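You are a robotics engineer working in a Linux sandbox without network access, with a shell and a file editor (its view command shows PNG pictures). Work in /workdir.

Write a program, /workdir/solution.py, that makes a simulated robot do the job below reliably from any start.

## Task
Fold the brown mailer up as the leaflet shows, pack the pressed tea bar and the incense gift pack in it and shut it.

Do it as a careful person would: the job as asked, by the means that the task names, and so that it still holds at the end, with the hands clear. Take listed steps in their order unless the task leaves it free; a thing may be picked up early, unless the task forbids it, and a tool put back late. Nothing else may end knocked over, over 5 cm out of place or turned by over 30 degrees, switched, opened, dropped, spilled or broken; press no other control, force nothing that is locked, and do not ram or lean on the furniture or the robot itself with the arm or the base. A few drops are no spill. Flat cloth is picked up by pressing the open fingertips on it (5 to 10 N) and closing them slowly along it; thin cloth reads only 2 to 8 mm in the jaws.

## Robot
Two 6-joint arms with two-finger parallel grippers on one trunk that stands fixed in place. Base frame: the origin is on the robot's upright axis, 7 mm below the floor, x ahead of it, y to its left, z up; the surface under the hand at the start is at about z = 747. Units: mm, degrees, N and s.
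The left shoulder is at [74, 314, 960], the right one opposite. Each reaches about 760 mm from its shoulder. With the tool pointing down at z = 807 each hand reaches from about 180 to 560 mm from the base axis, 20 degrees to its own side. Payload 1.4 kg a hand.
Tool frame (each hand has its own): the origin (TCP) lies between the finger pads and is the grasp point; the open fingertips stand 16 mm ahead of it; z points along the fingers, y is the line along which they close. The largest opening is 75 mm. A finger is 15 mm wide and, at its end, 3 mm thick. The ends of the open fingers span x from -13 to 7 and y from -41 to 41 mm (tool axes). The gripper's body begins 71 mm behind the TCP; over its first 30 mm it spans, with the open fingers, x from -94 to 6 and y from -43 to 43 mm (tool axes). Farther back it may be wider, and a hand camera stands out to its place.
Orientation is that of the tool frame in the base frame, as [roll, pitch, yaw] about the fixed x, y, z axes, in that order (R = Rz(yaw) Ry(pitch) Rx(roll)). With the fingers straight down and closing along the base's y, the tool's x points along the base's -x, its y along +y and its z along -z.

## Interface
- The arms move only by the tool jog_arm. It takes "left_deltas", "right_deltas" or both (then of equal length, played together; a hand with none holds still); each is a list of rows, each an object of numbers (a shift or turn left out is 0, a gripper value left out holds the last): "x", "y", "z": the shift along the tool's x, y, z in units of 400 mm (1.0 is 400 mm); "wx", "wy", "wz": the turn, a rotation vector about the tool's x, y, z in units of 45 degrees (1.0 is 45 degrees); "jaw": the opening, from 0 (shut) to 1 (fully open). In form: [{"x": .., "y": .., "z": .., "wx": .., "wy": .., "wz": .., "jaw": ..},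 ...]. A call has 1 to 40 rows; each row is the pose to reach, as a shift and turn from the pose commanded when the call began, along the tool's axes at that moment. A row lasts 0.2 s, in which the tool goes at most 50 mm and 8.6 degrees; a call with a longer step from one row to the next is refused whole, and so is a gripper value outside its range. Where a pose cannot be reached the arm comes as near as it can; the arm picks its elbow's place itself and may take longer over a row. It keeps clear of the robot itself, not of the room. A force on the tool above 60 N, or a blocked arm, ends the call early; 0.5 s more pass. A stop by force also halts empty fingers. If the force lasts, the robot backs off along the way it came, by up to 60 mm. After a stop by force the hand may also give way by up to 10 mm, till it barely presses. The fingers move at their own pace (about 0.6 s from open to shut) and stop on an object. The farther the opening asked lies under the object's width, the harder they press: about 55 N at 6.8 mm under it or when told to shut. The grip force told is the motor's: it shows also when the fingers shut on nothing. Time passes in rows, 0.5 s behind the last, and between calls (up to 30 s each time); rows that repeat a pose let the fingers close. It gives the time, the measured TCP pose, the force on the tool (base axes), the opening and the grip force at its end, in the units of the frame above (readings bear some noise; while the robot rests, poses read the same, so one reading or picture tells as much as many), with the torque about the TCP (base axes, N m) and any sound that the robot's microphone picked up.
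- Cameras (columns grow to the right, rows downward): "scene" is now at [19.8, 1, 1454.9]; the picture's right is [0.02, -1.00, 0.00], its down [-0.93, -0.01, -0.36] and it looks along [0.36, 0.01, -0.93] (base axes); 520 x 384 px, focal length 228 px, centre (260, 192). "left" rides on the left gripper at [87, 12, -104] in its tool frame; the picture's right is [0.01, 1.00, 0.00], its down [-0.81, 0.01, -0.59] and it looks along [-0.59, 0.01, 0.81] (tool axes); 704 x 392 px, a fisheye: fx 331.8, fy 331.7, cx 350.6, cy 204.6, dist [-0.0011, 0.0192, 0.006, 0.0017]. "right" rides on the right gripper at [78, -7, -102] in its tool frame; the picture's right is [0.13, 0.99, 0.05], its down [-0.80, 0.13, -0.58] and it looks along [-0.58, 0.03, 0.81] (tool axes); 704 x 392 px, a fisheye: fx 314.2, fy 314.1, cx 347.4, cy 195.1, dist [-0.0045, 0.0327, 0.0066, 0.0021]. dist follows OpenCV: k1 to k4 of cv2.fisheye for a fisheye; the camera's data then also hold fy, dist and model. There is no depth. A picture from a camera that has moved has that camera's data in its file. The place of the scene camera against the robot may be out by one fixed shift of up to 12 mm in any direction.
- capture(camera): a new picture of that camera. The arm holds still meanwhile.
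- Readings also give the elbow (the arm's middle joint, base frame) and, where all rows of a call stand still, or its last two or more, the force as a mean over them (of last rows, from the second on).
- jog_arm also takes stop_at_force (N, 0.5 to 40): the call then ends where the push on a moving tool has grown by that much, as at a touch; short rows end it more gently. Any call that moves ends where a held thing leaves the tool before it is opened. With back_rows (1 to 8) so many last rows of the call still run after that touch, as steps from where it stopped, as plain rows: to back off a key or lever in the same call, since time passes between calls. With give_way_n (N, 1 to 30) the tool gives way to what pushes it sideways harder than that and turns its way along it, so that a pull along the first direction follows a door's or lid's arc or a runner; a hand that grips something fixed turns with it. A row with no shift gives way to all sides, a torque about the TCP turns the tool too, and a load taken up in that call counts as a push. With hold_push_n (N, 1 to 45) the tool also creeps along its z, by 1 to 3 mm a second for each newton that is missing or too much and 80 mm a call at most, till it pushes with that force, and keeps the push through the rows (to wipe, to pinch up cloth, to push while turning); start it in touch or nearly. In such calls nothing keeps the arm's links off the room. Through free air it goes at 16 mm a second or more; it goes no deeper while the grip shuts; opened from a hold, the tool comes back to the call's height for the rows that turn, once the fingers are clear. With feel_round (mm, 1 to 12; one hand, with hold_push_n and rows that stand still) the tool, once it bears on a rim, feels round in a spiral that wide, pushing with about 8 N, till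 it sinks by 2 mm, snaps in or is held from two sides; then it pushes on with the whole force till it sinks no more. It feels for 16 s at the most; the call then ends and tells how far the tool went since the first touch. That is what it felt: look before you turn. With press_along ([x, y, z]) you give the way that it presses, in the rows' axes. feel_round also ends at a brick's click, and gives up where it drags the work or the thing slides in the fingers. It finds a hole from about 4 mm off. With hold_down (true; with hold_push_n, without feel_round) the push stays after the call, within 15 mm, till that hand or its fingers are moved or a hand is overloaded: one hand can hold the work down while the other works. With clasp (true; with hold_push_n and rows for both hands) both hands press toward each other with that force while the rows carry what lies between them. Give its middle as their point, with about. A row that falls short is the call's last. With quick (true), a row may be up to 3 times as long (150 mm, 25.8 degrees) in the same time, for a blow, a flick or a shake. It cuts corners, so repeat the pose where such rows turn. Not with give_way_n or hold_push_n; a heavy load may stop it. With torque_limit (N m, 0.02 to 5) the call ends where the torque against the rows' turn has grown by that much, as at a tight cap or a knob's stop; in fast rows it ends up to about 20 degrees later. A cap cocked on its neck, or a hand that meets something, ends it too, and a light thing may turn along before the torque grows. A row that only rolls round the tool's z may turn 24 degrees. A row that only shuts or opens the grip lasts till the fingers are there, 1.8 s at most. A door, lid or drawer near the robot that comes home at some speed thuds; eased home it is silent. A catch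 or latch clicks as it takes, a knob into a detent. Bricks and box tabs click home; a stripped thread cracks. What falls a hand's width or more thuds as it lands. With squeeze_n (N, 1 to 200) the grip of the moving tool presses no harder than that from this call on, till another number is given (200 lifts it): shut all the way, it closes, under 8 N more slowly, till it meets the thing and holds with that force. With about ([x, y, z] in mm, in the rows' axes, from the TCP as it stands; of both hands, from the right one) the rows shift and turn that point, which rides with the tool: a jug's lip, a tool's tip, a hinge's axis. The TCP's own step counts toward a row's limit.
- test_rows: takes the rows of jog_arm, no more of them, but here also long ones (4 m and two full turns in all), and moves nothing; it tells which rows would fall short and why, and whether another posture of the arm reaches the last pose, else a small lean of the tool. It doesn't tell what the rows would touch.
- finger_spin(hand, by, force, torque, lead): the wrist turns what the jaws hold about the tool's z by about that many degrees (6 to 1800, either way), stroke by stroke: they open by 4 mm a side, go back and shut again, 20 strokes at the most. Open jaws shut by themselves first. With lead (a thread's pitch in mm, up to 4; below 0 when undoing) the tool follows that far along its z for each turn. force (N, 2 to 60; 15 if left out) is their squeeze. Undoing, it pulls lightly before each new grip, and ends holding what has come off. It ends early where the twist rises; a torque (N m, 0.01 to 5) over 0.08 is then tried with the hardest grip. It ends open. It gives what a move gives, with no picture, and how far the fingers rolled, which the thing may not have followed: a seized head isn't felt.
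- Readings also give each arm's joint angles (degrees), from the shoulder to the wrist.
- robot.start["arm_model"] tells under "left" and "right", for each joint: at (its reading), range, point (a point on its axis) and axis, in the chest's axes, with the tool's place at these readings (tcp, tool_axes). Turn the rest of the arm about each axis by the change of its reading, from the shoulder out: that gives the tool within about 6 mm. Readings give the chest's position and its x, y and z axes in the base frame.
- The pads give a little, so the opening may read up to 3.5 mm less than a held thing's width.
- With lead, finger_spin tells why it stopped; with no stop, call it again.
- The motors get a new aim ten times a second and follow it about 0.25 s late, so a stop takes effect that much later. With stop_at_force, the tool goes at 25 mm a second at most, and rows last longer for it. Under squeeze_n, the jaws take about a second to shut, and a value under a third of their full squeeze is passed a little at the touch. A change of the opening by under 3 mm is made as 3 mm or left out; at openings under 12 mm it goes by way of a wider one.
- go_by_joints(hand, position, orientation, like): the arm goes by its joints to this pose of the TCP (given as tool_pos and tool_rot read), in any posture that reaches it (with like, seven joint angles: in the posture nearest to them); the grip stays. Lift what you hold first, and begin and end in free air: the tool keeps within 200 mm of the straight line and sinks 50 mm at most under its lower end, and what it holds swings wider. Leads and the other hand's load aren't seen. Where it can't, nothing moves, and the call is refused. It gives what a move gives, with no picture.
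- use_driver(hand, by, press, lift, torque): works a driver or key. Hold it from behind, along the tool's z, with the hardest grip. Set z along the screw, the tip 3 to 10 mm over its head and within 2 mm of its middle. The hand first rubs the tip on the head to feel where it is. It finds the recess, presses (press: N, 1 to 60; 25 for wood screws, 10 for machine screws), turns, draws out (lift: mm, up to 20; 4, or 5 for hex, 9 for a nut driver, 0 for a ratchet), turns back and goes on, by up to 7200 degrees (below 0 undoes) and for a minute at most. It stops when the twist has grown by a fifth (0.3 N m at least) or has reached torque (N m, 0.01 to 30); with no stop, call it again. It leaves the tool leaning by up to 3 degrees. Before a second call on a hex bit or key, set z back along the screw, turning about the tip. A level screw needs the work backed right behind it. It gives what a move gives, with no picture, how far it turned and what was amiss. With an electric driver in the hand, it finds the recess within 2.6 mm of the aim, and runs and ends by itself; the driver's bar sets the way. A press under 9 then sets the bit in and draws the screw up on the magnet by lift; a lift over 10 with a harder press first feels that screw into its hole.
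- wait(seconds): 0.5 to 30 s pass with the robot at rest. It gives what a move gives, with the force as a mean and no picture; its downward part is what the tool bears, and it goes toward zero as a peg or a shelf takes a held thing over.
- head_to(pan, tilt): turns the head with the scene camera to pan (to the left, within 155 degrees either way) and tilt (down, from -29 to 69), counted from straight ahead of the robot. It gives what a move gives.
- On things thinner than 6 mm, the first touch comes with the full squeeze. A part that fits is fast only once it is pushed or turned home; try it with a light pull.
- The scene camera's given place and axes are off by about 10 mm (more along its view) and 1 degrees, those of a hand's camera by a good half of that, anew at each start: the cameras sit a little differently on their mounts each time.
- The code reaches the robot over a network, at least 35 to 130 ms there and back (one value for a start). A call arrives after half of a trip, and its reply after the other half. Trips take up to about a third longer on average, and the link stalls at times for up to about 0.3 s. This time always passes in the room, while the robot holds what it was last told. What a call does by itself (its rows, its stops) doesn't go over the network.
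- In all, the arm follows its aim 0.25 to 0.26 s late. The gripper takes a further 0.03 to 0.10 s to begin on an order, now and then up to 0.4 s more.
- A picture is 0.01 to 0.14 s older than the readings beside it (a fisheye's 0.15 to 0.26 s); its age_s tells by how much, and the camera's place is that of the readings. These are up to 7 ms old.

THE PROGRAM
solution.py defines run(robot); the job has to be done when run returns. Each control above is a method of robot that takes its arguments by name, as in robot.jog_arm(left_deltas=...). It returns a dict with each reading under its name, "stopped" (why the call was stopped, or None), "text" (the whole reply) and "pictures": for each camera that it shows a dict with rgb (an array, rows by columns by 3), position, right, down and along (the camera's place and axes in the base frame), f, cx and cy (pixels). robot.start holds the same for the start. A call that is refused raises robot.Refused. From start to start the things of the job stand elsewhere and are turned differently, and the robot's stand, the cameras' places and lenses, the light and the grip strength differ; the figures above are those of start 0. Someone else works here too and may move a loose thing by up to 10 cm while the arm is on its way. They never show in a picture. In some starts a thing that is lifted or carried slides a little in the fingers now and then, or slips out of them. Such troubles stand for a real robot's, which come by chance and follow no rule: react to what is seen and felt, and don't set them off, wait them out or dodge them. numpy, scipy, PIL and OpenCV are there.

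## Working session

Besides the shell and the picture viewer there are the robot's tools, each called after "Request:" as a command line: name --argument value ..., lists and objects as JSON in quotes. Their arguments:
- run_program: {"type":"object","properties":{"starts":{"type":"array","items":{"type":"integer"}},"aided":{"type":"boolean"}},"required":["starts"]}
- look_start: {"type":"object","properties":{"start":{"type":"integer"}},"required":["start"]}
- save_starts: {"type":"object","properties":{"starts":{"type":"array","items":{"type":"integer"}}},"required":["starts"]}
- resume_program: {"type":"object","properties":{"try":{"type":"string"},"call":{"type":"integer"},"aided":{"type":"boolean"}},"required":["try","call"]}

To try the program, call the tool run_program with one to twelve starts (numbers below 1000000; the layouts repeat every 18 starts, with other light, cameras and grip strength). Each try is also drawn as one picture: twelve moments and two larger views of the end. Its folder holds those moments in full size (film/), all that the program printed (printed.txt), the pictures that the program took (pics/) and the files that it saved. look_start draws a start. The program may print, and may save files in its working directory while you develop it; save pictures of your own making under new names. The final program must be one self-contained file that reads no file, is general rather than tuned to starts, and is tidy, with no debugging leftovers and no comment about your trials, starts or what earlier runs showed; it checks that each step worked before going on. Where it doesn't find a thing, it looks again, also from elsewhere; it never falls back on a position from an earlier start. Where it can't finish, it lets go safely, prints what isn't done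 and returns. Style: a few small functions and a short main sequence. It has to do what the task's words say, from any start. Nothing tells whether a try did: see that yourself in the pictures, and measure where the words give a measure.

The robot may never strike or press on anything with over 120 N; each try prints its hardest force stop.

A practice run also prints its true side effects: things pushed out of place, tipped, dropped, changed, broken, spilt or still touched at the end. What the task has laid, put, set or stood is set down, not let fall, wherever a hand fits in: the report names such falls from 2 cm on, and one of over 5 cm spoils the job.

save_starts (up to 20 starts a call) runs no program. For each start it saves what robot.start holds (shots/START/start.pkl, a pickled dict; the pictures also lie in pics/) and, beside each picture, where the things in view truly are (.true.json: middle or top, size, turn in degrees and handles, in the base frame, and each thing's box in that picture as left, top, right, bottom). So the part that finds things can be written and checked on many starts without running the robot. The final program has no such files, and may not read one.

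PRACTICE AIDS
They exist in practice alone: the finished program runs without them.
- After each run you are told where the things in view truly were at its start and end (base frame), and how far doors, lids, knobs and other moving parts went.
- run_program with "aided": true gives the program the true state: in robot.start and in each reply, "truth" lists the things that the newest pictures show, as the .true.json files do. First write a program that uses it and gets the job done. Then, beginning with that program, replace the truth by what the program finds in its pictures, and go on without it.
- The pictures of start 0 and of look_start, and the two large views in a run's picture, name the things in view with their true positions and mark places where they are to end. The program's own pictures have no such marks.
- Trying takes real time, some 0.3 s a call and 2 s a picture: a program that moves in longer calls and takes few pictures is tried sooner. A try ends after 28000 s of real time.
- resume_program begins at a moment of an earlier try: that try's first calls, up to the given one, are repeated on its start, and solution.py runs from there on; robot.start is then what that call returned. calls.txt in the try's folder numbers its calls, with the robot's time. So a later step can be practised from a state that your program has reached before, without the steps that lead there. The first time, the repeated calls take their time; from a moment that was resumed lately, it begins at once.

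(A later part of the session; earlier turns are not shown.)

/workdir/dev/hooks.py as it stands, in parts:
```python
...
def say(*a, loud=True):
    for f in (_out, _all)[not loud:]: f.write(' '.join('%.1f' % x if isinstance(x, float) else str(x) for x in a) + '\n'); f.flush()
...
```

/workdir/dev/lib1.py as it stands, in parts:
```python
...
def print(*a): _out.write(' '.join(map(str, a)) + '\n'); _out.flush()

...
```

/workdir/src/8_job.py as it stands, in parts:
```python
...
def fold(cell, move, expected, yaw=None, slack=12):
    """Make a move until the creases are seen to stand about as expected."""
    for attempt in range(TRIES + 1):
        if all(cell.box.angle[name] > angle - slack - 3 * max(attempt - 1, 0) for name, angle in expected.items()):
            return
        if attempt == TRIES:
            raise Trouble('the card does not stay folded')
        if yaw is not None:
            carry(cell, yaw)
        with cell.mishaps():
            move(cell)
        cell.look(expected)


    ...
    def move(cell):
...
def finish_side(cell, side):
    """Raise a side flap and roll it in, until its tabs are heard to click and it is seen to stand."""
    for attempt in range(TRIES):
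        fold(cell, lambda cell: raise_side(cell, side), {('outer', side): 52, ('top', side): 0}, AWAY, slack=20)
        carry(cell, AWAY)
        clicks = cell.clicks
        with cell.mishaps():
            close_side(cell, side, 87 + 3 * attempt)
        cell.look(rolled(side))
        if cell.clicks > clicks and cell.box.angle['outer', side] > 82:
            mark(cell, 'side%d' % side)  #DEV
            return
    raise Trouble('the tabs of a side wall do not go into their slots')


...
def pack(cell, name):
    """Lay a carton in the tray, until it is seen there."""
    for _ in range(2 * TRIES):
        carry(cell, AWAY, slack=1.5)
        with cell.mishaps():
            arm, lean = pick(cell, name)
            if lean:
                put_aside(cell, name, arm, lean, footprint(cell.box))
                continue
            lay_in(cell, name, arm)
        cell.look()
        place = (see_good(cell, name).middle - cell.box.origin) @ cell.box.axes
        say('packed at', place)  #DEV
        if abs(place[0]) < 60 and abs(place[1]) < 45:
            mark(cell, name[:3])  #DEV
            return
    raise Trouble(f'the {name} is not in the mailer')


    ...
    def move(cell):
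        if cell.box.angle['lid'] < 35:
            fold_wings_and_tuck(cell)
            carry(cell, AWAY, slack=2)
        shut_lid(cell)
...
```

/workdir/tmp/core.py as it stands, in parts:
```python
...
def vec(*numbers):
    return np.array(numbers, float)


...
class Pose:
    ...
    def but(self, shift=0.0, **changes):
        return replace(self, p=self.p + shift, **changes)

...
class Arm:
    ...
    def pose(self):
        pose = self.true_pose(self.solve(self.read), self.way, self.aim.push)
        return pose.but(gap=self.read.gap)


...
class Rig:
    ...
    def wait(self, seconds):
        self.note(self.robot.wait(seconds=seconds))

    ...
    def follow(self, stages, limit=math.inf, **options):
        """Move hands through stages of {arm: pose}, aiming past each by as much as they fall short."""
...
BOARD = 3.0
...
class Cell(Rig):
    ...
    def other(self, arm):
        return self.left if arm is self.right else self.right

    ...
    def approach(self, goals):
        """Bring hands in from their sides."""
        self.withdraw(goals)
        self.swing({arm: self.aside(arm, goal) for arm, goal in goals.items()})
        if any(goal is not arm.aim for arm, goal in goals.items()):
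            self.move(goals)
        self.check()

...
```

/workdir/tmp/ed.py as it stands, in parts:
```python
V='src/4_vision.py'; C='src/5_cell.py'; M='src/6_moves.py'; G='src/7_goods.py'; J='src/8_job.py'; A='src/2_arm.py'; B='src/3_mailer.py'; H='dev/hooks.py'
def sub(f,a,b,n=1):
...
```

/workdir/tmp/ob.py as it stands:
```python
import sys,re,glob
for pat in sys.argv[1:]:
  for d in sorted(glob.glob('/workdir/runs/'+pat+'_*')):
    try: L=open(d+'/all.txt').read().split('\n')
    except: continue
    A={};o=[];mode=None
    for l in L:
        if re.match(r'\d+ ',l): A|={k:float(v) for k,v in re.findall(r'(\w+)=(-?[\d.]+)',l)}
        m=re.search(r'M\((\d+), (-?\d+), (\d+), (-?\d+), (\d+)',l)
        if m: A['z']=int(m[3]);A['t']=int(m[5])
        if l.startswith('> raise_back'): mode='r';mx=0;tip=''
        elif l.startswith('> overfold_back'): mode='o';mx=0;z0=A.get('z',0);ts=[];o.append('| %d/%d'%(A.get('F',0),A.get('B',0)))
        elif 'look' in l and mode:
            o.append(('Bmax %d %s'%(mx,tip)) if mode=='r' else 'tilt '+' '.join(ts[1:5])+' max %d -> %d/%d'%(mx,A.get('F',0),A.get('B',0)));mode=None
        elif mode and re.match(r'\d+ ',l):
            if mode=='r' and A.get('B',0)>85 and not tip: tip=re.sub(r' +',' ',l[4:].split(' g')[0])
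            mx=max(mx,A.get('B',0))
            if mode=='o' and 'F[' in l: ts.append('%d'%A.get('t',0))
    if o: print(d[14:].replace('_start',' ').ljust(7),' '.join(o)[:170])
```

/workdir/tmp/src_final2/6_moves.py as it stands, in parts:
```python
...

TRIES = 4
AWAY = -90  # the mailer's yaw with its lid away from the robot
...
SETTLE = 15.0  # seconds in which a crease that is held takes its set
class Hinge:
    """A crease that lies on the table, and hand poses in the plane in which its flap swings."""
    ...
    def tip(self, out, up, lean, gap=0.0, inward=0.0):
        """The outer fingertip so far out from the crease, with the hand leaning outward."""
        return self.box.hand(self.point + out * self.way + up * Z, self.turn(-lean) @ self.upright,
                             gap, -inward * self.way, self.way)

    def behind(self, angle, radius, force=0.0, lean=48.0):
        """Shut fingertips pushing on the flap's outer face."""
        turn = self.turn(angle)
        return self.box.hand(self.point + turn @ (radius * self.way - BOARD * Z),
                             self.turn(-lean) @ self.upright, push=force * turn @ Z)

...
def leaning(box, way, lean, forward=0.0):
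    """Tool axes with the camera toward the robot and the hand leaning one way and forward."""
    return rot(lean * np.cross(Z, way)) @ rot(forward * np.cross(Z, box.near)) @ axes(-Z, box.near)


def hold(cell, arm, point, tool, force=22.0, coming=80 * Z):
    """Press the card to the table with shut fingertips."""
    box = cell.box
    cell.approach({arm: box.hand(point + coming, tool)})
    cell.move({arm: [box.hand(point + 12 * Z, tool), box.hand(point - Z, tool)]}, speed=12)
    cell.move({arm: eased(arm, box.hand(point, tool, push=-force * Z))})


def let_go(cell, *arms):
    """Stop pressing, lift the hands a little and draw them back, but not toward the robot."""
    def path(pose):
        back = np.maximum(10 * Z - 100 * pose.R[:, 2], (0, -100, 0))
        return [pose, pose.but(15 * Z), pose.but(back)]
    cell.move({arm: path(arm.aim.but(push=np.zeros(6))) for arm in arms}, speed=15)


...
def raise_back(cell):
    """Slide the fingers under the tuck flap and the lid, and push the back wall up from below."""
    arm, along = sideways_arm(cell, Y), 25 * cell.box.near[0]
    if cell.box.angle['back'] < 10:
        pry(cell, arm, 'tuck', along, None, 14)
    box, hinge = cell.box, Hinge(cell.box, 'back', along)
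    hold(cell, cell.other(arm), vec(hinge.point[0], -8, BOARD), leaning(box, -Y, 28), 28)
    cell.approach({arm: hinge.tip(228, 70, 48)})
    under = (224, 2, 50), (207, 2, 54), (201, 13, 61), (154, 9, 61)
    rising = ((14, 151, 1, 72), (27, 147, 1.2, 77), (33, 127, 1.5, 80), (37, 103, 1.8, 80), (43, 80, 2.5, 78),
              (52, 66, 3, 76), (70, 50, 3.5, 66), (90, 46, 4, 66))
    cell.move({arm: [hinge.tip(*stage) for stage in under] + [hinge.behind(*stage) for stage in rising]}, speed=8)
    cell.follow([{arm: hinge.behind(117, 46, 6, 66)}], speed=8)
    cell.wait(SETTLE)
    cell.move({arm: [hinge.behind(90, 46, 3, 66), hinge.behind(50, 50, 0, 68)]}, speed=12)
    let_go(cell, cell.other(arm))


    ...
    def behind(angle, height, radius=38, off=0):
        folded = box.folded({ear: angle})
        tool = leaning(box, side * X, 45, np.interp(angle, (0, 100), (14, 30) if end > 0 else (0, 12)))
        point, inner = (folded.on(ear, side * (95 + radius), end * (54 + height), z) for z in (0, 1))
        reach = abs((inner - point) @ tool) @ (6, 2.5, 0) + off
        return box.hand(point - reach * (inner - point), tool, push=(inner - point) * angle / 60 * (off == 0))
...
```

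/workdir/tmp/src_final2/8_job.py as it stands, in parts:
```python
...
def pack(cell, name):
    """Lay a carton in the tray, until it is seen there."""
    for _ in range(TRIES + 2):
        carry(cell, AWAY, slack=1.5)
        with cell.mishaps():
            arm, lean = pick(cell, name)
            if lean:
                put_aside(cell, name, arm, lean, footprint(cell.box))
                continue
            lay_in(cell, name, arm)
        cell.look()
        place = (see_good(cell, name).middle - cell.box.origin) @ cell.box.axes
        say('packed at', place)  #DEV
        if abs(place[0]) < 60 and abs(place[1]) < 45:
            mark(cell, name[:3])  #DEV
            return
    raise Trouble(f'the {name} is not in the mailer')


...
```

Request:
run_program --starts '[141,15]' --aided true

```text
start 141: the program ran to its end; ended at 1553 s after 692 calls; force stops 0; side effects: none; picture: runs/092_start141/film.png
truly, at the start (base frame, mm): brown mailer middle [311.0, -31.0, 749.0], turned -88.0 degrees; pressed tea bar middle [225.0, 351.0, 756.0], turned -180.0 degrees; brown mailer inside top [315.0, -31.0, 750.0], turned -88.0 degrees; incense gift pack middle [577.0, -173.0, 756.0], turned 33.0 degrees; brown mailer left wall top middle [304.0, 130.0, 749.0], turned to 0.0 degrees (shut 90.0, open 0.0); brown mailer left inner wall middle [303.0, 162.0, 749.0], turned to 0.0 degrees (shut 90.0, open 0.0); brown mailer left outer wall middle [306.0, 97.0, 749.0], turned to -0.0 degrees (shut 90.0, open 0.0); brown mailer left back ear middle [388.0, 91.0, 749.0], turned to 0.0 degrees (shut 90.0, open 0.0); brown mailer left front ear middle [224.0, 84.0, 749.0], turned to -0.0 degrees (shut 90.0, open 0.0); brown mailer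 left lid wing middle [472.0, 84.0, 749.0], turned to 0.0 degrees (shut 90.0, open 0.0); brown mailer back wall middle [394.0, -28.0, 749.0], turned to -0.0 degrees (shut 90.0, open 0.0); brown mailer front wall middle [228.0, -34.0, 749.0], turned to 0.0 degrees (shut 90.0, open 0.0); brown mailer lid middle [476.0, -24.0, 749.0], turned to -0.0 degrees (shut 90.0, open 0.0); brown mailer right inner wall middle [318.0, -224.0, 749.0], turned to 0.0 degrees (shut 90.0, open 0.0); brown mailer right wall top middle [317.0, -192.0, 749.0], turned to 0.0 degrees (shut 90.0, open 0.0); brown mailer tuck flap middle [554.0, -21.0, 749.0], turned to -0.0 degrees (shut 90.0, open 0.0)
truly, at the end (base frame, mm): brown mailer right wall top middle [390.0, -108.0, 808.0], turned to 90.2 degrees (shut 90.0, open 0.0); brown mailer right outer wall middle [390.0, -111.0, 779.0], turned to 89.5 degrees (shut 90.0, open 0.0); brown mailer right inner wall middle [390.0, -104.0, 779.0], turned to 89.1 degrees (shut 90.0, open 0.0); brown mailer right lid wing middle [391.0, -100.0, 784.0], turned to 89.0 degrees (shut 90.0, open 0.0); brown mailer left wall top middle [396.0, 83.0, 808.0], turned to 90.8 degrees (shut 90.0, open 0.0); brown mailer left outer wall middle [397.0, 86.0, 779.0], turned to 89.5 degrees (shut 90.0, open 0.0); brown mailer left inner wall middle [396.0, 79.0, 779.0], turned to 88.5 degrees (shut 90.0, open 0.0); brown mailer front wall middle [339.0, -11.0, 778.0], turned to 89.2 degrees (shut 90.0, open 0.0); brown mailer lid middle [394.0, -13.0, 806.0], turned to 91.3 degrees (shut 90.0, open 0.0)
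truly, parts that move: brown mailer left wall top turns from 90 (shut) to 0 (open) degrees: 0 at the start, 0 to 99.3 on the way, 90.8 at the end; brown mailer left inner wall turns from 90 (shut) to 0 (open) degrees: 0 at the start, 0 to 110.8 on the way, 88.5 at the end; brown mailer left outer wall turns from 90 (shut) to 0 (open) degrees: -0 at the start, -0 to 90.5 on the way, 89.5 at the end; brown mailer left back ear turns from 90 (shut) to 0 (open) degrees: 0 at the start, 0 to 141.3 on the way, 89.8 at the end; brown mailer left front ear turns from 90 (shut) to 0 (open) degrees: -0 at the start, -5.4 to 156 on the way, 89.5 at the end; brown mailer left lid wing turns from 90 (shut) to 0 (open) degrees: 0 at the start, -5.1 to 148.3 on the way, 89 at the end; brown mailer back wall turns from 90 (shut) to 0 (open) degrees: -0 at the start, -0 to 130.9 on the way, 91.2 at the end; brown mailer front wall turns from 90 (shut) to 0 (open) degrees: 0 at the start, 0 to 138.5 on the way, 89.2 at the end

start 15: the program ran to its end; ended at 1961 s after 899 calls; force stops 0; side effects: none; picture: runs/092_start15/film.png
truly, at the start (base frame, mm): brown mailer middle [311.0, -31.0, 749.0], turned -88.0 degrees; pressed tea bar middle [225.0, 351.0, 756.0], turned -180.0 degrees; brown mailer inside top [315.0, -31.0, 750.0], turned -88.0 degrees; incense gift pack middle [577.0, -173.0, 756.0], turned 33.0 degrees; brown mailer left inner wall middle [303.0, 162.0, 749.0], turned to 0.0 degrees (shut 90.0, open 0.0); brown mailer left wall top middle [304.0, 130.0, 749.0], turned to 0.0 degrees (shut 90.0, open 0.0); brown mailer left outer wall middle [306.0, 97.0, 749.0], turned to -0.0 degrees (shut 90.0, open 0.0); brown mailer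 left back ear middle [388.0, 91.0, 749.0], turned to 0.0 degrees (shut 90.0, open 0.0); brown mailer left front ear middle [224.0, 84.0, 749.0], turned to -0.0 degrees (shut 90.0, open 0.0); brown mailer left lid wing middle [472.0, 84.0, 749.0], turned to 0.0 degrees (shut 90.0, open 0.0); brown mailer right inner wall middle [318.0, -224.0, 749.0], turned to 0.0 degrees (shut 90.0, open 0.0); brown mailer back wall middle [394.0, -28.0, 749.0], turned to -0.0 degrees (shut 90.0, open 0.0); brown mailer lid middle [476.0, -24.0, 749.0], turned to -0.0 degrees (shut 90.0, open 0.0); brown mailer right wall top middle [317.0, -192.0, 749.0], turned to 0.0 degrees (shut 90.0, open 0.0); brown mailer front wall middle [228.0, -34.0, 749.0], turned to 0.0 degrees (shut 90.0, open 0.0); brown mailer right outer wall middle [316.0, -159.0, 749.0], turned to -0.0 degrees (shut 90.0, open 0.0)
truly, at the end (base frame, mm): brown mailer left wall top middle [396.0, 97.0, 808.0], turned to 91.1 degrees (shut 90.0, open 0.0); brown mailer right wall top middle [403.0, -93.0, 808.0], turned to 91.5 degrees (shut 90.0, open 0.0); brown mailer left outer wall middle [396.0, 100.0, 779.0], turned to 89.5 degrees (shut 90.0, open 0.0); brown mailer left lid wing middle [397.0, 89.0, 786.0], turned to 89.6 degrees (shut 90.0, open 0.0); brown mailer left inner wall middle [396.0, 93.0, 779.0], turned to 88.2 degrees (shut 90.0, open 0.0); brown mailer right outer wall middle [403.0, -97.0, 779.0], turned to 89.5 degrees (shut 90.0, open 0.0); brown mailer right lid wing middle [403.0, -86.0, 786.0], turned to 88.9 degrees (shut 90.0, open 0.0)
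truly, parts that move: brown mailer left inner wall turns from 90 (shut) to 0 (open) degrees: 0 at the start, 0 to 110.5 on the way, 88.2 at the end; brown mailer left wall top turns from 90 (shut) to 0 (open) degrees: 0 at the start, 0 to 99.3 on the way, 91.1 at the end; brown mailer left outer wall turns from 90 (shut) to 0 (open) degrees: -0 at the start, -0.3 to 90.5 on the way, 89.5 at the end; brown mailer left back ear turns from 90 (shut) to 0 (open) degrees: 0 at the start, 0 to 144.1 on the way, 89.8 at the end; brown mailer left front ear turns from 90 (shut) to 0 (open) degrees: -0 at the start, -6.7 to 160.3 on the way, 89.6 at the end; brown mailer left lid wing turns from 90 (shut) to 0 (open) degrees: 0 at the start, -4.4 to 150.1 on the way, 89.6 at the end; brown mailer right inner wall turns from 90 (shut) to 0 (open) degrees: 0 at the start, 0 to 109.7 on the way, 87.9 at the end; brown mailer back wall turns from 90 (shut) to 0 (open) degrees: -0 at the start, -0.1 to 127.9 on the way, 91.1 at the end
```

```bash
cd /workdir && ./oe 092; python3 tmp/ob.py 092; sed -n '/== pack the pressed/,/== fold the wings/p' runs/092_start141/out.txt | sed 's/array//g;s/Good(middle=//;s/  */ /g' | sed -E 's/([0-9]\.[0-9])[0-9]+/\1/g' | cut -c1-170 | grep -v gap
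```

```text
runs/092_start141 packed at [14.2 26.1 0. ] packed at [-18.7 -11.5 0. ]
END 692 | true F=89 B=91 Lid=91 Tk=88 Rfe=90 Rbe=90 Ro=90 Rt=90 Ri=89 Rw=89 Lfe=90 Lbe=90 Lo=90 Lt=91 Li=88 Lw=89
runs/092_start15 packed at [17.8 28.2 0. ] packed at [-18.3 -9.6 0. ]
END 899 | true F=89 B=91 Lid=89 Tk=91 Rfe=90 Rbe=90 Ro=90 Rt=92 Ri=88 Rw=89 Lfe=90 Lbe=90 Lo=90 Lt=91 Li=88 Lw=90
092 141 Bmax 110 l[-23.9 38.4 37.8] F[0 8 4] | 77/60 tilt 0 0 0 0 max 131 -> 82/75
092 15  Bmax 106 l[-27. 39.8 32.8] F[-1 7 4] | 77/57 tilt 0 3 9 10 max 79 -> 80/56 | 80/54 tilt 0 2 9 11 max 81 -> 80/56 | 80/54 tilt 0 3 10 10 max 80 -> 80/56 | 80/54 tilt 0 4 6
== pack the pressed tea bar t 1142.9
pick pressed tea bar left ([218.1, 357.5, 747.3]), way=([-1., -0., -0.]), length=84.2, width=36.9) -38 5.1
 closer ([218.2, 355. , 747.3]), way=([1., 0., 0.]), length=84.3, width=33.9)
 closer ([217. , 355. , 747.3]), way=([-1., 0., 0.]), length=84.0, width=42.0)
> put_aside pressed tea bar left -38 @515
aside [388. 408. 756.8] [-0. -0.8 0.6]
pick pressed tea bar left ([393.4, 374.6, 747.3]), way=([-0.1, 1. , 0. ]), length=80.2, width=35.3) 0 29.3
 closer ([395.8, 378.3, 747.3]), way=([-0., 1., 0.]), length=83.1, width=41.5)
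 closer ([396.5, 378.6, 747.3]), way=([-0.1, 1. , 0. ]), length=82.8, width=40.3)
> lay_in pressed tea bar left @529
 look 545 pics 152 (860, [0, 0, 0]) [393.6 -9.2] -91 err [-9.4 -0.2] -0.3 Rfe=10 Rbe=-9 | true 
packed at [14.2 26.1 0. ]
MARK pre 549
== pack the incense gift pack t 1226.5
pick incense gift pack right ([ 384.8, -413.8, 747.3]), way=([-1., 0., 0.]), length=106.4, width=14.4) 0 50.4
 closer ([ 385. , -412. , 747.3]), way=([1., 0., 0.]), length=113.9, width=31.9)
 closer ([ 384.3, -411. , 747.3]), way=([1., 0., 0.]), length=113.4, width=31.9)
> lay_in incense gift pack right @558
 look 573 pics 162 (891, [0, 0, 0]) [388. -13.1] -92 err [-9. -0.1] 0.3 Rfe=10 Rbe=-9 | true 
packed at [-18.7 -11.5 0. ]
MARK inc 577
== fold the wings and the tuck flap t 1268.1
```

```bash
cd /workdir && grep -n "^>\|^==\|MISHAP\|look" runs/092_start15/out.txt | sed -E 's/pics [0-9]+ \([^)]*\)//; s/err \[[^]]*\] -?[0-9.]+//; s/  +/ /g' | cut -d: -f2- | cut -c1-130 | sed -n '12,48p'; n=$(grep "> raise_back" runs/092_start15/out.txt | head -1 | sed 's/.*@//'); ./a 092_start15 $((n+28)) $((n+54)) | grep -v "g[4-7][0-9]\.[0-9]/" | tail -12
```

```text
 look 198 [408.4 8.7] -19 | true F=42
 look 212 [384. -16.2] -0 | true F=46
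 look 225 [375.3 -20.7] -1 | true F=49
> overfold_front @225
 look 245 [375.6 -20.9] -1 Rfe=6 | true F=80
> raise_back @246
 look 303 [373.9 -15.3] -1 | true F=77 B=57 Tk=22
> overfold_back @303
 look 328 [407.6 -85.3] -3 B=4 Lid=-7 Tk=4 | true F=80 B=56
 look 341 [370.4 -46. ] -0 B=6 Lid=-8 | true 
> overfold_back @341
 look 365 [ 402.3 -115.7] -3 B=4 Lid=-7 | true 
 look 378 [372.2 -46.6] -0 B=6 Lid=-7 | true 
> overfold_back @378
 look 403 [ 402.6 -116.5] -3 B=5 Lid=-7 | true 
 look 416 [370. -44.2] -0 B=6 Lid=-7 | true 
> overfold_back @416
 look 439 [373.8 -60.1] 1 B=4 Lid=-6 Tk=6 Ri=-4 | true F=83 B=73
== fold in the ears t 972.7
 look 453 [329.8 -15.4] -74 | true B=71
 look 466 [394.7 -2.5] -90 | true 
> fold_ear back ear 1 @471
> fold_ear front ear 1 @481
 look 497 [393.7 -1.5] -91 Rfe=7 | true F=78 B=63 Rfe=84 Rbe=85
> fold_ear back ear -1 @502
> fold_ear front ear -1 @512
 look 528 [394.7 -0.7] -91 Rfe=7 Lfe=8 | true Lfe=89 Lbe=86
== roll the side walls over them t 1184.2
> raise_side 1 @529
 look 546 [391. 7.] -89 Rfe=7 Rt=5 Ri=-4 Lfe=8 | true F=84 Ro=51
> press_ears -1 @548
> roll_side 1 87 @558
> pinch_side 1 @568
> sink_tabs 1 @570
> press_home 1 @578
 look 588 [390.5 -7.1] -91 Rfe=-5 Rbe=-6 Lfe=23 Lbe=15 | true F=91 B=89 Tk=20 Rfe=90 Rbe=90 Ro=90 Rt=90 Ri=89 Lfe=72 Lbe=69
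> press_home 1 @589
289 r[-27.9 -14.7 -3.8] F[1 2 24] g0.0/42 | M(383, -8, 749, 0, 0)
290 l[-25.3 282.6 70.9] F[-3 -1 1] g0.0/43 | 
292 l[-25.1 121.8 57.3] F[2 3 -3] g0.0/42 | Lid=7 B=40 Tk=22 M(383, -9, 749, 0, 0)
293 l[-26.4 61. 40. ] F[0 5 0] g0.0/42 | B=74 Lid=0 M(384, -17, 749, -1, 0)
294 l[-27. 39.8 32.8] F[-1 7 4] g0.0/42 | B=106 Lid=-0
295 l[-23.4 36.7 44.1] F[-1 5 0] g0.0/42 | Tk=22
296 | 
297 l[-26.6 89.1 37.4] F[-2 -1 1] g0.0/42 | B=57
298 r[-25.9 -49.8 104.5] F[-1 0 -2] g0.0/42 | M(383, -15, 749, -1, 0)
299 l[-27.1 200.4 75.9] F[-1 -2 1] g0.0/43 r[-22.1 -202.2 100.9] F[-2 0 0] g0.0/42 | 
 look 303 pics 88 (532, [0, 1144, 0]) [373.9 -15.3] -1 err [-9.1 -0.3] 0.1 | true F=77 B=57 Tk=22
> overfold_back @303
```

```bash
cd /workdir && python3 - <<'EOF'
def sub(p,a,b):
    s=open(p).read(); assert s.count(a)==1,(p,a,s.count(a)); open(p,'w').write(s.replace(a,b))
M='src/6_moves.py';J='src/8_job.py'
sub(M,'''    box, hinge = cell.box, Hinge(cell.box, 'back', along)
    hold(cell, cell.other(arm), vec(hinge.point[0], -8, BOARD), leaning(box, -Y, 28), 28)
    cell.approach({arm: hinge.tip(228, 70, 48)})
''','''    holder, hinge = cell.other(arm), Hinge(cell.box, 'back', along)
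    hold(cell, holder, vec(hinge.point[0], -8, BOARD), leaning(cell.box, -Y, 28), 28)
    cell.approach({arm: hinge.tip(228, 70, 48)})
    held_at = holder.pose.p
''')
sub(M,'''    cell.follow([{arm: hinge.behind(117, 46, 6, 66)}], speed=8)
    cell.wait(SETTLE)
    cell.move({arm: [hinge.behind(90, 46, 3, 66), hinge.behind(50, 50, 0, 68)]}, speed=12)
    let_go(cell, cell.other(arm))
''','''    dragged = (holder.pose.p - held_at) * (1, 1, 0)
    say('  dragged', dragged)  #DEV
    cell.follow([{arm: hinge.behind(116, 46, 6, 66).but(dragged)}], speed=8)
    cell.wait(SETTLE)
    cell.move({arm: [hinge.behind(90, 46, 3, 66), hinge.behind(50, 50, 0, 68)]}, speed=12)
    let_go(cell, holder)
''')
sub(M,'TRIES = 4','TRIES = 6')
sub(J,'range(2 * TRIES)','range(TRIES + 2)')
sub(J,'87 + 3 * attempt)','87 + 3 * min(attempt, 3))')
sub(J,'''        if all(cell.box.angle[name] > angle - slack - 3 * max(attempt - 1, 0) for name, angle in expected.items()):
''','''        allowed = slack + 3 * np.clip(attempt - 1, 0, 3)
        if all(cell.box.angle[name] > angle - allowed for name, angle in expected.items()):
''')
EOF
./mk t24 092_start15 side
```

```text
resume 092_start15 246
```

Request:
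resume_program --try "092_start15" --call 246 --aided true

```text
start 15: the program ran to its end; ended at 815 s after 119 calls; force stops 0; side effects: none; picture: runs/093_start15/film.png
truly, at the start (base frame, mm): brown mailer middle [311.0, -31.0, 749.0], turned -88.0 degrees; pressed tea bar middle [225.0, 351.0, 756.0], turned -180.0 degrees; brown mailer inside top [315.0, -31.0, 750.0], turned -88.0 degrees; incense gift pack middle [577.0, -173.0, 756.0], turned 33.0 degrees; brown mailer left inner wall middle [303.0, 162.0, 749.0], turned to 0.0 degrees (shut 90.0, open 0.0); brown mailer left wall top middle [304.0, 130.0, 749.0], turned to 0.0 degrees (shut 90.0, open 0.0); brown mailer left outer wall middle [306.0, 97.0, 749.0], turned to -0.0 degrees (shut 90.0, open 0.0); brown mailer left back ear middle [388.0, 91.0, 749.0], turned to 0.0 degrees (shut 90.0, open 0.0); brown mailer left front ear middle [224.0, 84.0, 749.0], turned to -0.0 degrees (shut 90.0, open 0.0); brown mailer left lid wing middle [472.0, 84.0, 749.0], turned to 0.0 degrees (shut 90.0, open 0.0); brown mailer right inner wall middle [318.0, -224.0, 749.0], turned to 0.0 degrees (shut 90.0, open 0.0); brown mailer back wall middle [394.0, -28.0, 749.0], turned to -0.0 degrees (shut 90.0, open 0.0); brown mailer lid middle [476.0, -24.0, 749.0], turned to -0.0 degrees (shut 90.0, open 0.0); brown mailer right wall top middle [317.0, -192.0, 749.0], turned to 0.0 degrees (shut 90.0, open 0.0); brown mailer front wall middle [228.0, -34.0, 749.0], turned to 0.0 degrees (shut 90.0, open 0.0); brown mailer right outer wall middle [316.0, -159.0, 749.0], turned to -0.0 degrees (shut 90.0, open 0.0)
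truly, at the end (base frame, mm): brown mailer middle [384.0, -64.0, 749.0], turned 2.0 degrees; pressed tea bar middle [225.0, 351.0, 756.0], turned -180.0 degrees; brown mailer inside top [384.0, -60.0, 750.0], turned 2.0 degrees; incense gift pack middle [394.0, -412.0, 756.0], turned 0.0 degrees; brown mailer tuck flap middle [381.0, 47.0, 929.0], turned to 17.9 degrees (shut 90.0, open 0.0); brown mailer front wall middle [386.0, -121.0, 778.0], turned to 83.2 degrees (shut 90.0, open 0.0); brown mailer lid middle [382.0, 28.0, 854.0], turned to 0.5 degrees (shut 90.0, open 0.0); brown mailer right lid wing middle [490.0, 31.0, 854.0], turned to 0.1 degrees (shut 90.0, open 0.0); brown mailer right front ear middle [504.0, -118.0, 777.0], turned to -1.2 degrees (shut 90.0, open 0.0); brown mailer left front ear middle [267.0, -125.0, 777.0], turned to -1.1 degrees (shut 90.0, open 0.0); brown mailer left lid wing middle [273.0, 25.0, 854.0], turned to 0.4 degrees (shut 90.0, open 0.0); brown mailer back wall middle [382.0, 0.0, 777.0], turned to 69.8 degrees (shut 90.0, open 0.0); brown mailer right back ear middle [501.0, 3.0, 775.0], turned to 0.1 degrees (shut 90.0, open 0.0); brown mailer left back ear middle [264.0, -3.0, 775.0], turned to 0.1 degrees (shut 90.0, open 0.0); leaflet middle [706.0, 216.0, 880.0], turned -78.0 degrees; brown mailer right outer wall middle [512.0, -60.0, 749.0], turned to 0.0 degrees (shut 90.0, open 0.0)
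truly, parts that move: brown mailer left inner wall turns from 90 (shut) to 0 (open) degrees: 0 at the start, 0 to 0 on the way, -0 at the end; brown mailer left wall top turns from 90 (shut) to 0 (open) degrees: 0 at the start, 0 to 0 on the way, 0 at the end; brown mailer left outer wall turns from 90 (shut) to 0 (open) degrees: -0 at the start, -0.2 to 0.2 on the way, 0 at the end; brown mailer left back ear turns from 90 (shut) to 0 (open) degrees: 0 at the start, 0 to 0.1 on the way, 0.1 at the end; brown mailer left front ear turns from 90 (shut) to 0 (open) degrees: -0 at the start, -7.1 to -0 on the way, -1.1 at the end; brown mailer left lid wing turns from 90 (shut) to 0 (open) degrees: 0 at the start, 0 to 0.4 on the way, 0.4 at the end; brown mailer right inner wall turns from 90 (shut) to 0 (open) degrees: 0 at the start, 0 to 0 on the way, 0 at the end; brown mailer back wall turns from 90 (shut) to 0 (open) degrees: -0 at the start, -0.1 to 123.4 on the way, 69.8 at the end
```

```bash
cd /workdir; python3 tmp/ob.py 093; grep -B4 -A7 dragged runs/093_start15/all.txt | sed 's/  */ /g' | cut -c1-150; tail -2 runs/093_start15/out.txt | cut -c1-150
```

```text
093 15  Bmax 112 l[-25.1 31.2 39.2] F[0 8 3] | 77/62 tilt 0 0 14 13 max 82 -> 80/59 | 80/58 tilt 0 0 0 0 max 123 -> 83/70
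290 r[-28. -14.6 -3.9] F[ 0 2 26] g0.0/42 | 
291 l[-24.5 282.8 70.4] F[-3 -1 0] g0.0/43 | 
293 l[-24.9 122.2 57.8] F[ 0 2 -3] g0.0/43 | Lid=7 B=40 Tk=22 M(384, -9, 749, 0, 0)
294 l[-27.3 60.6 39.9] F[ 1 4 -1] g0.0/43 | B=71 Lid=0 M(385, -19, 749, -1, 0)
 dragged [ -0.9 -10.1 -0. ]
295 l[-25.1 31.2 39.2] F[0 8 3] g0.0/42 | B=110 Lid=-6 Tk=19
296 l[-23.8 26.6 46.7] F[0 7 2] g0.0/42 | B=112 Lid=-8 Tk=18 M(384, -19, 749, -1, 0)
297 | 
298 l[-27.9 88.5 37.7] F[-1 0 2] g0.0/43 | B=62 Lid=-1
299 r[-26.2 -50.6 104.4] F[-1 1 0] g0.0/42 | M(384, -17, 749, -1, 0)
300 l[-26.9 199.7 76.7] F[-2 -1 0] g0.0/42 r[ -22.5 -202. 100.7] F[-3 1 0] g0.0/43 | 
301 l[ 7.6 299.5 150.6] F[-1 0 -1] g74.8/0 r[ 11.9 -261.6 152.1] F[ 0 0 -1] g75.1/0 | 
  look 365 pics 21 (510, [0, 1720, 0]) [375.  -63.5] 1 err [-9.   0.5] -0.6 Lbe=5 Lw=4 | true F=83 B=70
END 365 | true F=83 B=70 Tk=18
```

```bash
cd /workdir && sed -i 's/hinge.behind(116, 46, 6, 66).but(dragged)/hinge.behind(114, 46, 6, 66).but(dragged)/' src/6_moves.py && ./mk final && cp solution.py tmp/final_3.py && rm -rf tmp/src_final3 && cp -r src tmp/src_final3 && awk 'length>118' solution.py | wc -l; sed -n 1,28p solution.py; grep -nE "DEV|say\(|snap\(|mark\(|open\(|truth|trial|practice" solution.py; python3 - <<'EOF'
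import ast,collections,re
s=open('/workdir/solution.py').read();t=ast.parse(s)
words=collections.Counter(re.findall(r'\w+',s))
print('unused defs',[n.name for n in ast.walk(t) if isinstance(n,(ast.FunctionDef,ast.ClassDef)) and words[n.name]<2])
for f in ast.walk(t):
    if isinstance(f,(ast.FunctionDef,ast.Module)):
        st={n.id for n in ast.walk(f) if isinstance(n,ast.Name) and isinstance(n.ctx,ast.Store)}
        ld={n.id for n in ast.walk(f) if isinstance(n,ast.Name) and isinstance(n.ctx,ast.Load)}
        if st-ld-{'_'}: print(getattr(f,'name','module'),st-ld-{'_'})
EOF
```

```text
0
"""Fold a roll-end mailer from its flat blank, pack two small cartons in it and shut it.

Millimetres, degrees and newtons throughout. The mailer's own axes are u (to its right),
v (toward its lid) and z (up from the table), from the middle of its base.
"""
import itertools
import math
import re
from contextlib import contextmanager
from dataclasses import dataclass, field, replace

import cv2
import numpy as np
from scipy.optimize import least_squares
from scipy.spatial.transform import Rotation

# ---------------------------------------------------------------- geometry

X, Y, Z = np.eye(3)


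class Trouble(Exception):
    """A step cannot be done, or did not work."""


def vec(*numbers):
    return np.array(numbers, float)

unused defs ['run']
module {'R', 'p', 'length'}
```

Request:
run_program --starts '[198,199,200,201,202,203,204,205,209,210,213,214]'

```text
start 198: the program ran to its end; ended at 1448 s after 663 calls; force stops 0; side effects: none; picture: runs/094_start198/film.png
truly, at the start (base frame, mm): brown mailer middle [326.0, 63.0, 749.0], turned -89.0 degrees; pressed tea bar middle [373.0, 350.0, 755.0], turned -83.0 degrees; brown mailer inside top [330.0, 63.0, 750.0], turned -89.0 degrees; incense gift pack middle [337.0, -251.0, 755.0], turned 53.0 degrees; brown mailer left outer wall middle [323.0, 191.0, 749.0], turned to -0.0 degrees (shut 90.0, open 0.0); brown mailer left wall top middle [323.0, 224.0, 749.0], turned to 0.0 degrees (shut 90.0, open 0.0); brown mailer left back ear middle [406.0, 183.0, 749.0], turned to 0.0 degrees (shut 90.0, open 0.0); brown mailer left inner wall middle [322.0, 256.0, 749.0], turned to 0.0 degrees (shut 90.0, open 0.0); brown mailer left front ear middle [242.0, 180.0, 749.0], turned to -0.0 degrees (shut 90.0, open 0.0); brown mailer back wall middle [410.0, 65.0, 749.0], turned to -0.0 degrees (shut 90.0, open 0.0); brown mailer left lid wing middle [490.0, 175.0, 749.0], turned to 0.0 degrees (shut 90.0, open 0.0); brown mailer right front ear middle [247.0, -58.0, 749.0], turned to -0.0 degrees (shut 90.0, open 0.0); brown mailer front wall middle [243.0, 61.0, 749.0], turned to 0.0 degrees (shut 90.0, open 0.0); brown mailer right outer wall middle [329.0, -65.0, 749.0], turned to -0.0 degrees (shut 90.0, open 0.0); brown mailer right wall top middle [330.0, -98.0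, 749.0], turned to 0.0 degrees (shut 90.0, open 0.0); brown mailer lid middle [492.0, 67.0, 749.0], turned to -0.0 degrees (shut 90.0, open 0.0)
truly, at the end (base frame, mm): brown mailer right wall top middle [394.0, -100.0, 808.0], turned to 89.3 degrees (shut 90.0, open 0.0); brown mailer left wall top middle [397.0, 91.0, 808.0], turned to 90.4 degrees (shut 90.0, open 0.0); brown mailer right outer wall middle [394.0, -103.0, 778.0], turned to 89.5 degrees (shut 90.0, open 0.0); brown mailer right inner wall middle [394.0, -96.0, 779.0], turned to 90.0 degrees (shut 90.0, open 0.0); brown mailer right lid wing middle [395.0, -92.0, 784.0], turned to 89.0 degrees (shut 90.0, open 0.0); brown mailer left outer wall middle [397.0, 94.0, 778.0], turned to 89.5 degrees (shut 90.0, open 0.0); brown mailer left inner wall middle [397.0, 87.0, 779.0], turned to 88.9 degrees (shut 90.0, open 0.0); brown mailer left lid wing middle [398.0, 83.0, 784.0], turned to 89.5 degrees (shut 90.0, open 0.0)
truly, parts that move: brown mailer left outer wall turns from 90 (shut) to 0 (open) degrees: -0 at the start, -0 to 90.6 on the way, 89.5 at the end; brown mailer left wall top turns from 90 (shut) to 0 (open) degrees: 0 at the start, 0 to 99.4 on the way, 90.4 at the end; brown mailer left back ear turns from 90 (shut) to 0 (open) degrees: 0 at the start, 0 to 141.6 on the way, 89.5 at the end; brown mailer left inner wall turns from 90 (shut) to 0 (open) degrees: 0 at the start, 0 to 109.1 on the way, 88.9 at the end; brown mailer left front ear turns from 90 (shut) to 0 (open) degrees: -0 at the start, -6 to 154.8 on the way, 89.5 at the end; brown mailer back wall turns from 90 (shut) to 0 (open) degrees: -0 at the start, -0 to 130.2 on the way, 91.2 at the end; brown mailer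 left lid wing turns from 90 (shut) to 0 (open) degrees: 0 at the start, -3.7 to 150.8 on the way, 89.5 at the end; brown mailer right front ear turns from 90 (shut) to 0 (open) degrees: -0 at the start, -6 to 151.8 on the way, 90 at the end

start 199: the program ran to its end; ended at 1402 s after 626 calls; force stops 0; side effects: none; picture: runs/094_start199/film.png
truly, at the start (base frame, mm): brown mailer middle [406.0, -38.0, 742.0], turned 14.0 degrees; pressed tea bar middle [395.0, -266.0, 749.0], turned 169.0 degrees; brown mailer inside top [405.0, -34.0, 744.0], turned 14.0 degrees; incense gift pack middle [306.0, 420.0, 750.0], turned -38.0 degrees; brown mailer tuck flap middle [345.0, 198.0, 742.0], turned to -0.0 degrees (shut 90.0, open 0.0); brown mailer lid middle [364.0, 122.0, 742.0], turned to -0.0 degrees (shut 90.0, open 0.0); brown mailer left lid wing middle [259.0, 96.0, 742.0], turned to 0.0 degrees (shut 90.0, open 0.0); brown mailer right lid wing middle [469.0, 150.0, 742.0], turned to 0.0 degrees (shut 90.0, open 0.0); brown mailer back wall middle [385.0, 43.0, 742.0], turned to -0.0 degrees (shut 90.0, open 0.0); brown mailer left back ear middle [270.0, 12.0, 742.0], turned to 0.0 degrees (shut 90.0, open 0.0); brown mailer right back ear middle [500.0, 71.0, 742.0], turned to 0.0 degrees (shut 90.0, open 0.0); brown mailer left outer wall middle [282.0, -70.0, 742.0], turned to -0.0 degrees (shut 90.0, open 0.0); brown mailer right outer wall middle [529.0, -6.0, 742.0], turned to -0.0 degrees (shut 90.0, open 0.0); brown mailer left wall top middle [250.0, -78.0, 742.0], turned to 0.0 degrees (shut 90.0, open 0.0); brown mailer right wall top middle [561.0, 2.0, 742.0], turned to 0.0 degrees (shut 90.0, open 0.0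); brown mailer left inner wall middle [219.0, -86.0, 742.0], turned to 0.0 degrees (shut 90.0, open 0.0)
truly, at the end (base frame, mm): brown mailer right wall top middle [380.0, -94.0, 801.0], turned to 90.0 degrees (shut 90.0, open 0.0); brown mailer left wall top middle [393.0, 96.0, 801.0], turned to 93.4 degrees (shut 90.0, open 0.0); brown mailer right outer wall middle [380.0, -98.0, 772.0], turned to 89.5 degrees (shut 90.0, open 0.0); brown mailer left outer wall middle [393.0, 99.0, 772.0], turned to 89.5 degrees (shut 90.0, open 0.0); brown mailer right inner wall middle [380.0, -91.0, 772.0], turned to 89.3 degrees (shut 90.0, open 0.0); brown mailer right lid wing middle [381.0, -87.0, 777.0], turned to 89.0 degrees (shut 90.0, open 0.0); brown mailer left inner wall middle [392.0, 92.0, 772.0], turned to 85.9 degrees (shut 90.0, open 0.0); brown mailer left lid wing middle [393.0, 88.0, 777.0], turned to 89.2 degrees (shut 90.0, open 0.0)
truly, parts that move: brown mailer tuck flap turns from 90 (shut) to 0 (open) degrees: -0 at the start, -0 to 116.4 on the way, 88.2 at the end; brown mailer lid turns from 90 (shut) to 0 (open) degrees: -0 at the start, -8 to 91.3 on the way, 91.3 at the end; brown mailer left lid wing turns from 90 (shut) to 0 (open) degrees: 0 at the start, -8.3 to 150.9 on the way, 89.2 at the end; brown mailer right lid wing turns from 90 (shut) to 0 (open) degrees: 0 at the start, 0 to 148.7 on the way, 89 at the end; brown mailer back wall turns from 90 (shut) to 0 (open) degrees: -0 at the start, -0 to 137.3 on the way, 91.2 at the end; brown mailer left back ear turns from 90 (shut) to 0 (open) degrees: 0 at the start, -4 to 143.5 on the way, 89.5 at the end; brown mailer right back ear turns from 90 (shut) to 0 (open) degrees: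 0 at the start, -4 to 145.1 on the way, 89.5 at the end; brown mailer left outer wall turns from 90 (shut) to 0 (open) degrees: -0 at the start, -0 to 91 on the way, 89.5 at the end

start 200: the program ran to its end; ended at 1496 s after 664 calls; force stops 0; side effects: none; picture: runs/094_start200/film.png
truly, at the start (base frame, mm): brown mailer middle [444.0, -54.0, 750.0], turned -170.0 degrees; pressed tea bar middle [344.0, 205.0, 757.0], turned -137.0 degrees; brown mailer inside top [444.0, -57.0, 751.0], turned -170.0 degrees; incense gift pack middle [316.0, -364.0, 757.0], turned -124.0 degrees; brown mailer right lid wing middle [364.0, -235.0, 750.0], turned to 0.0 degrees (shut 90.0, open 0.0); brown mailer right back ear middle [340.0, -154.0, 750.0], turned to 0.0 degrees (shut 90.0, open 0.0); brown mailer lid middle [471.0, -217.0, 750.0], turned to -0.0 degrees (shut 90.0, open 0.0); brown mailer right wall top middle [285.0, -80.0, 750.0], turned to 0.0 degrees (shut 90.0, open 0.0); brown mailer right outer wall middle [317.0, -75.0, 750.0], turned to -0.0 degrees (shut 90.0, open 0.0); brown mailer right inner wall middle [253.0, -86.0, 750.0], turned to 0.0 degrees (shut 90.0, open 0.0); brown mailer back wall middle [458.0, -136.0, 750.0], turned to -0.0 degrees (shut 90.0, open 0.0); brown mailer tuck flap middle [484.0, -294.0, 750.0], turned to -0.0 degrees (shut 90.0, open 0.0); brown mailer right front ear middle [313.0, 8.0, 750.0], turned to -0.0 degrees (shut 90.0, open 0.0); brown mailer left lid wing middle [578.0, -199.0, 750.0], turned to 0.0 degrees (shut 90.0, open 0.0); brown mailer left back ear middle [574.0, -115.0, 750.0], turned to 0.0 degrees (shut 90.0, open 0.0); brown mailer front wall middle [430.0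, 29.0, 750.0], turned to 0.0 degrees (shut 90.0, open 0.0)
truly, at the end (base frame, mm): brown mailer right wall top middle [405.0, -105.0, 809.0], turned to 90.9 degrees (shut 90.0, open 0.0); brown mailer right outer wall middle [405.0, -108.0, 780.0], turned to 89.5 degrees (shut 90.0, open 0.0); brown mailer left wall top middle [411.0, 85.0, 809.0], turned to 91.4 degrees (shut 90.0, open 0.0); brown mailer right inner wall middle [405.0, -101.0, 780.0], turned to 88.4 degrees (shut 90.0, open 0.0); brown mailer right lid wing middle [406.0, -97.0, 785.0], turned to 89.0 degrees (shut 90.0, open 0.0); brown mailer left outer wall middle [412.0, 89.0, 780.0], turned to 89.6 degrees (shut 90.0, open 0.0); brown mailer left inner wall middle [411.0, 82.0, 780.0], turned to 88.4 degrees (shut 90.0, open 0.0)
truly, parts that move: brown mailer right lid wing turns from 90 (shut) to 0 (open) degrees: 0 at the start, 0 to 148.2 on the way, 89 at the end; brown mailer right back ear turns from 90 (shut) to 0 (open) degrees: 0 at the start, 0 to 139.2 on the way, 89.5 at the end; brown mailer lid turns from 90 (shut) to 0 (open) degrees: -0 at the start, -5.3 to 91.3 on the way, 91.3 at the end; brown mailer right wall top turns from 90 (shut) to 0 (open) degrees: 0 at the start, 0 to 95.7 on the way, 90.9 at the end; brown mailer right outer wall turns from 90 (shut) to 0 (open) degrees: -0 at the start, -0 to 92.5 on the way, 89.5 at the end; brown mailer right inner wall turns from 90 (shut) to 0 (open) degrees: 0 at the start, 0 to 108.3 on the way, 88.4 at the end; brown mailer back wall turns from 90 (shut) to 0 (open) degrees: -0 at the start, -0 to 132.1 on the way, 91.2 at the end; brown mailer tuck flap turns from 90 (shut) to 0 (open) degrees: -0 at the start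, -0 to 118.1 on the way, 88.3 at the end

start 201: the program ran to its end; ended at 1462 s after 665 calls; force stops 0; side effects: none; picture: runs/094_start201/film.png
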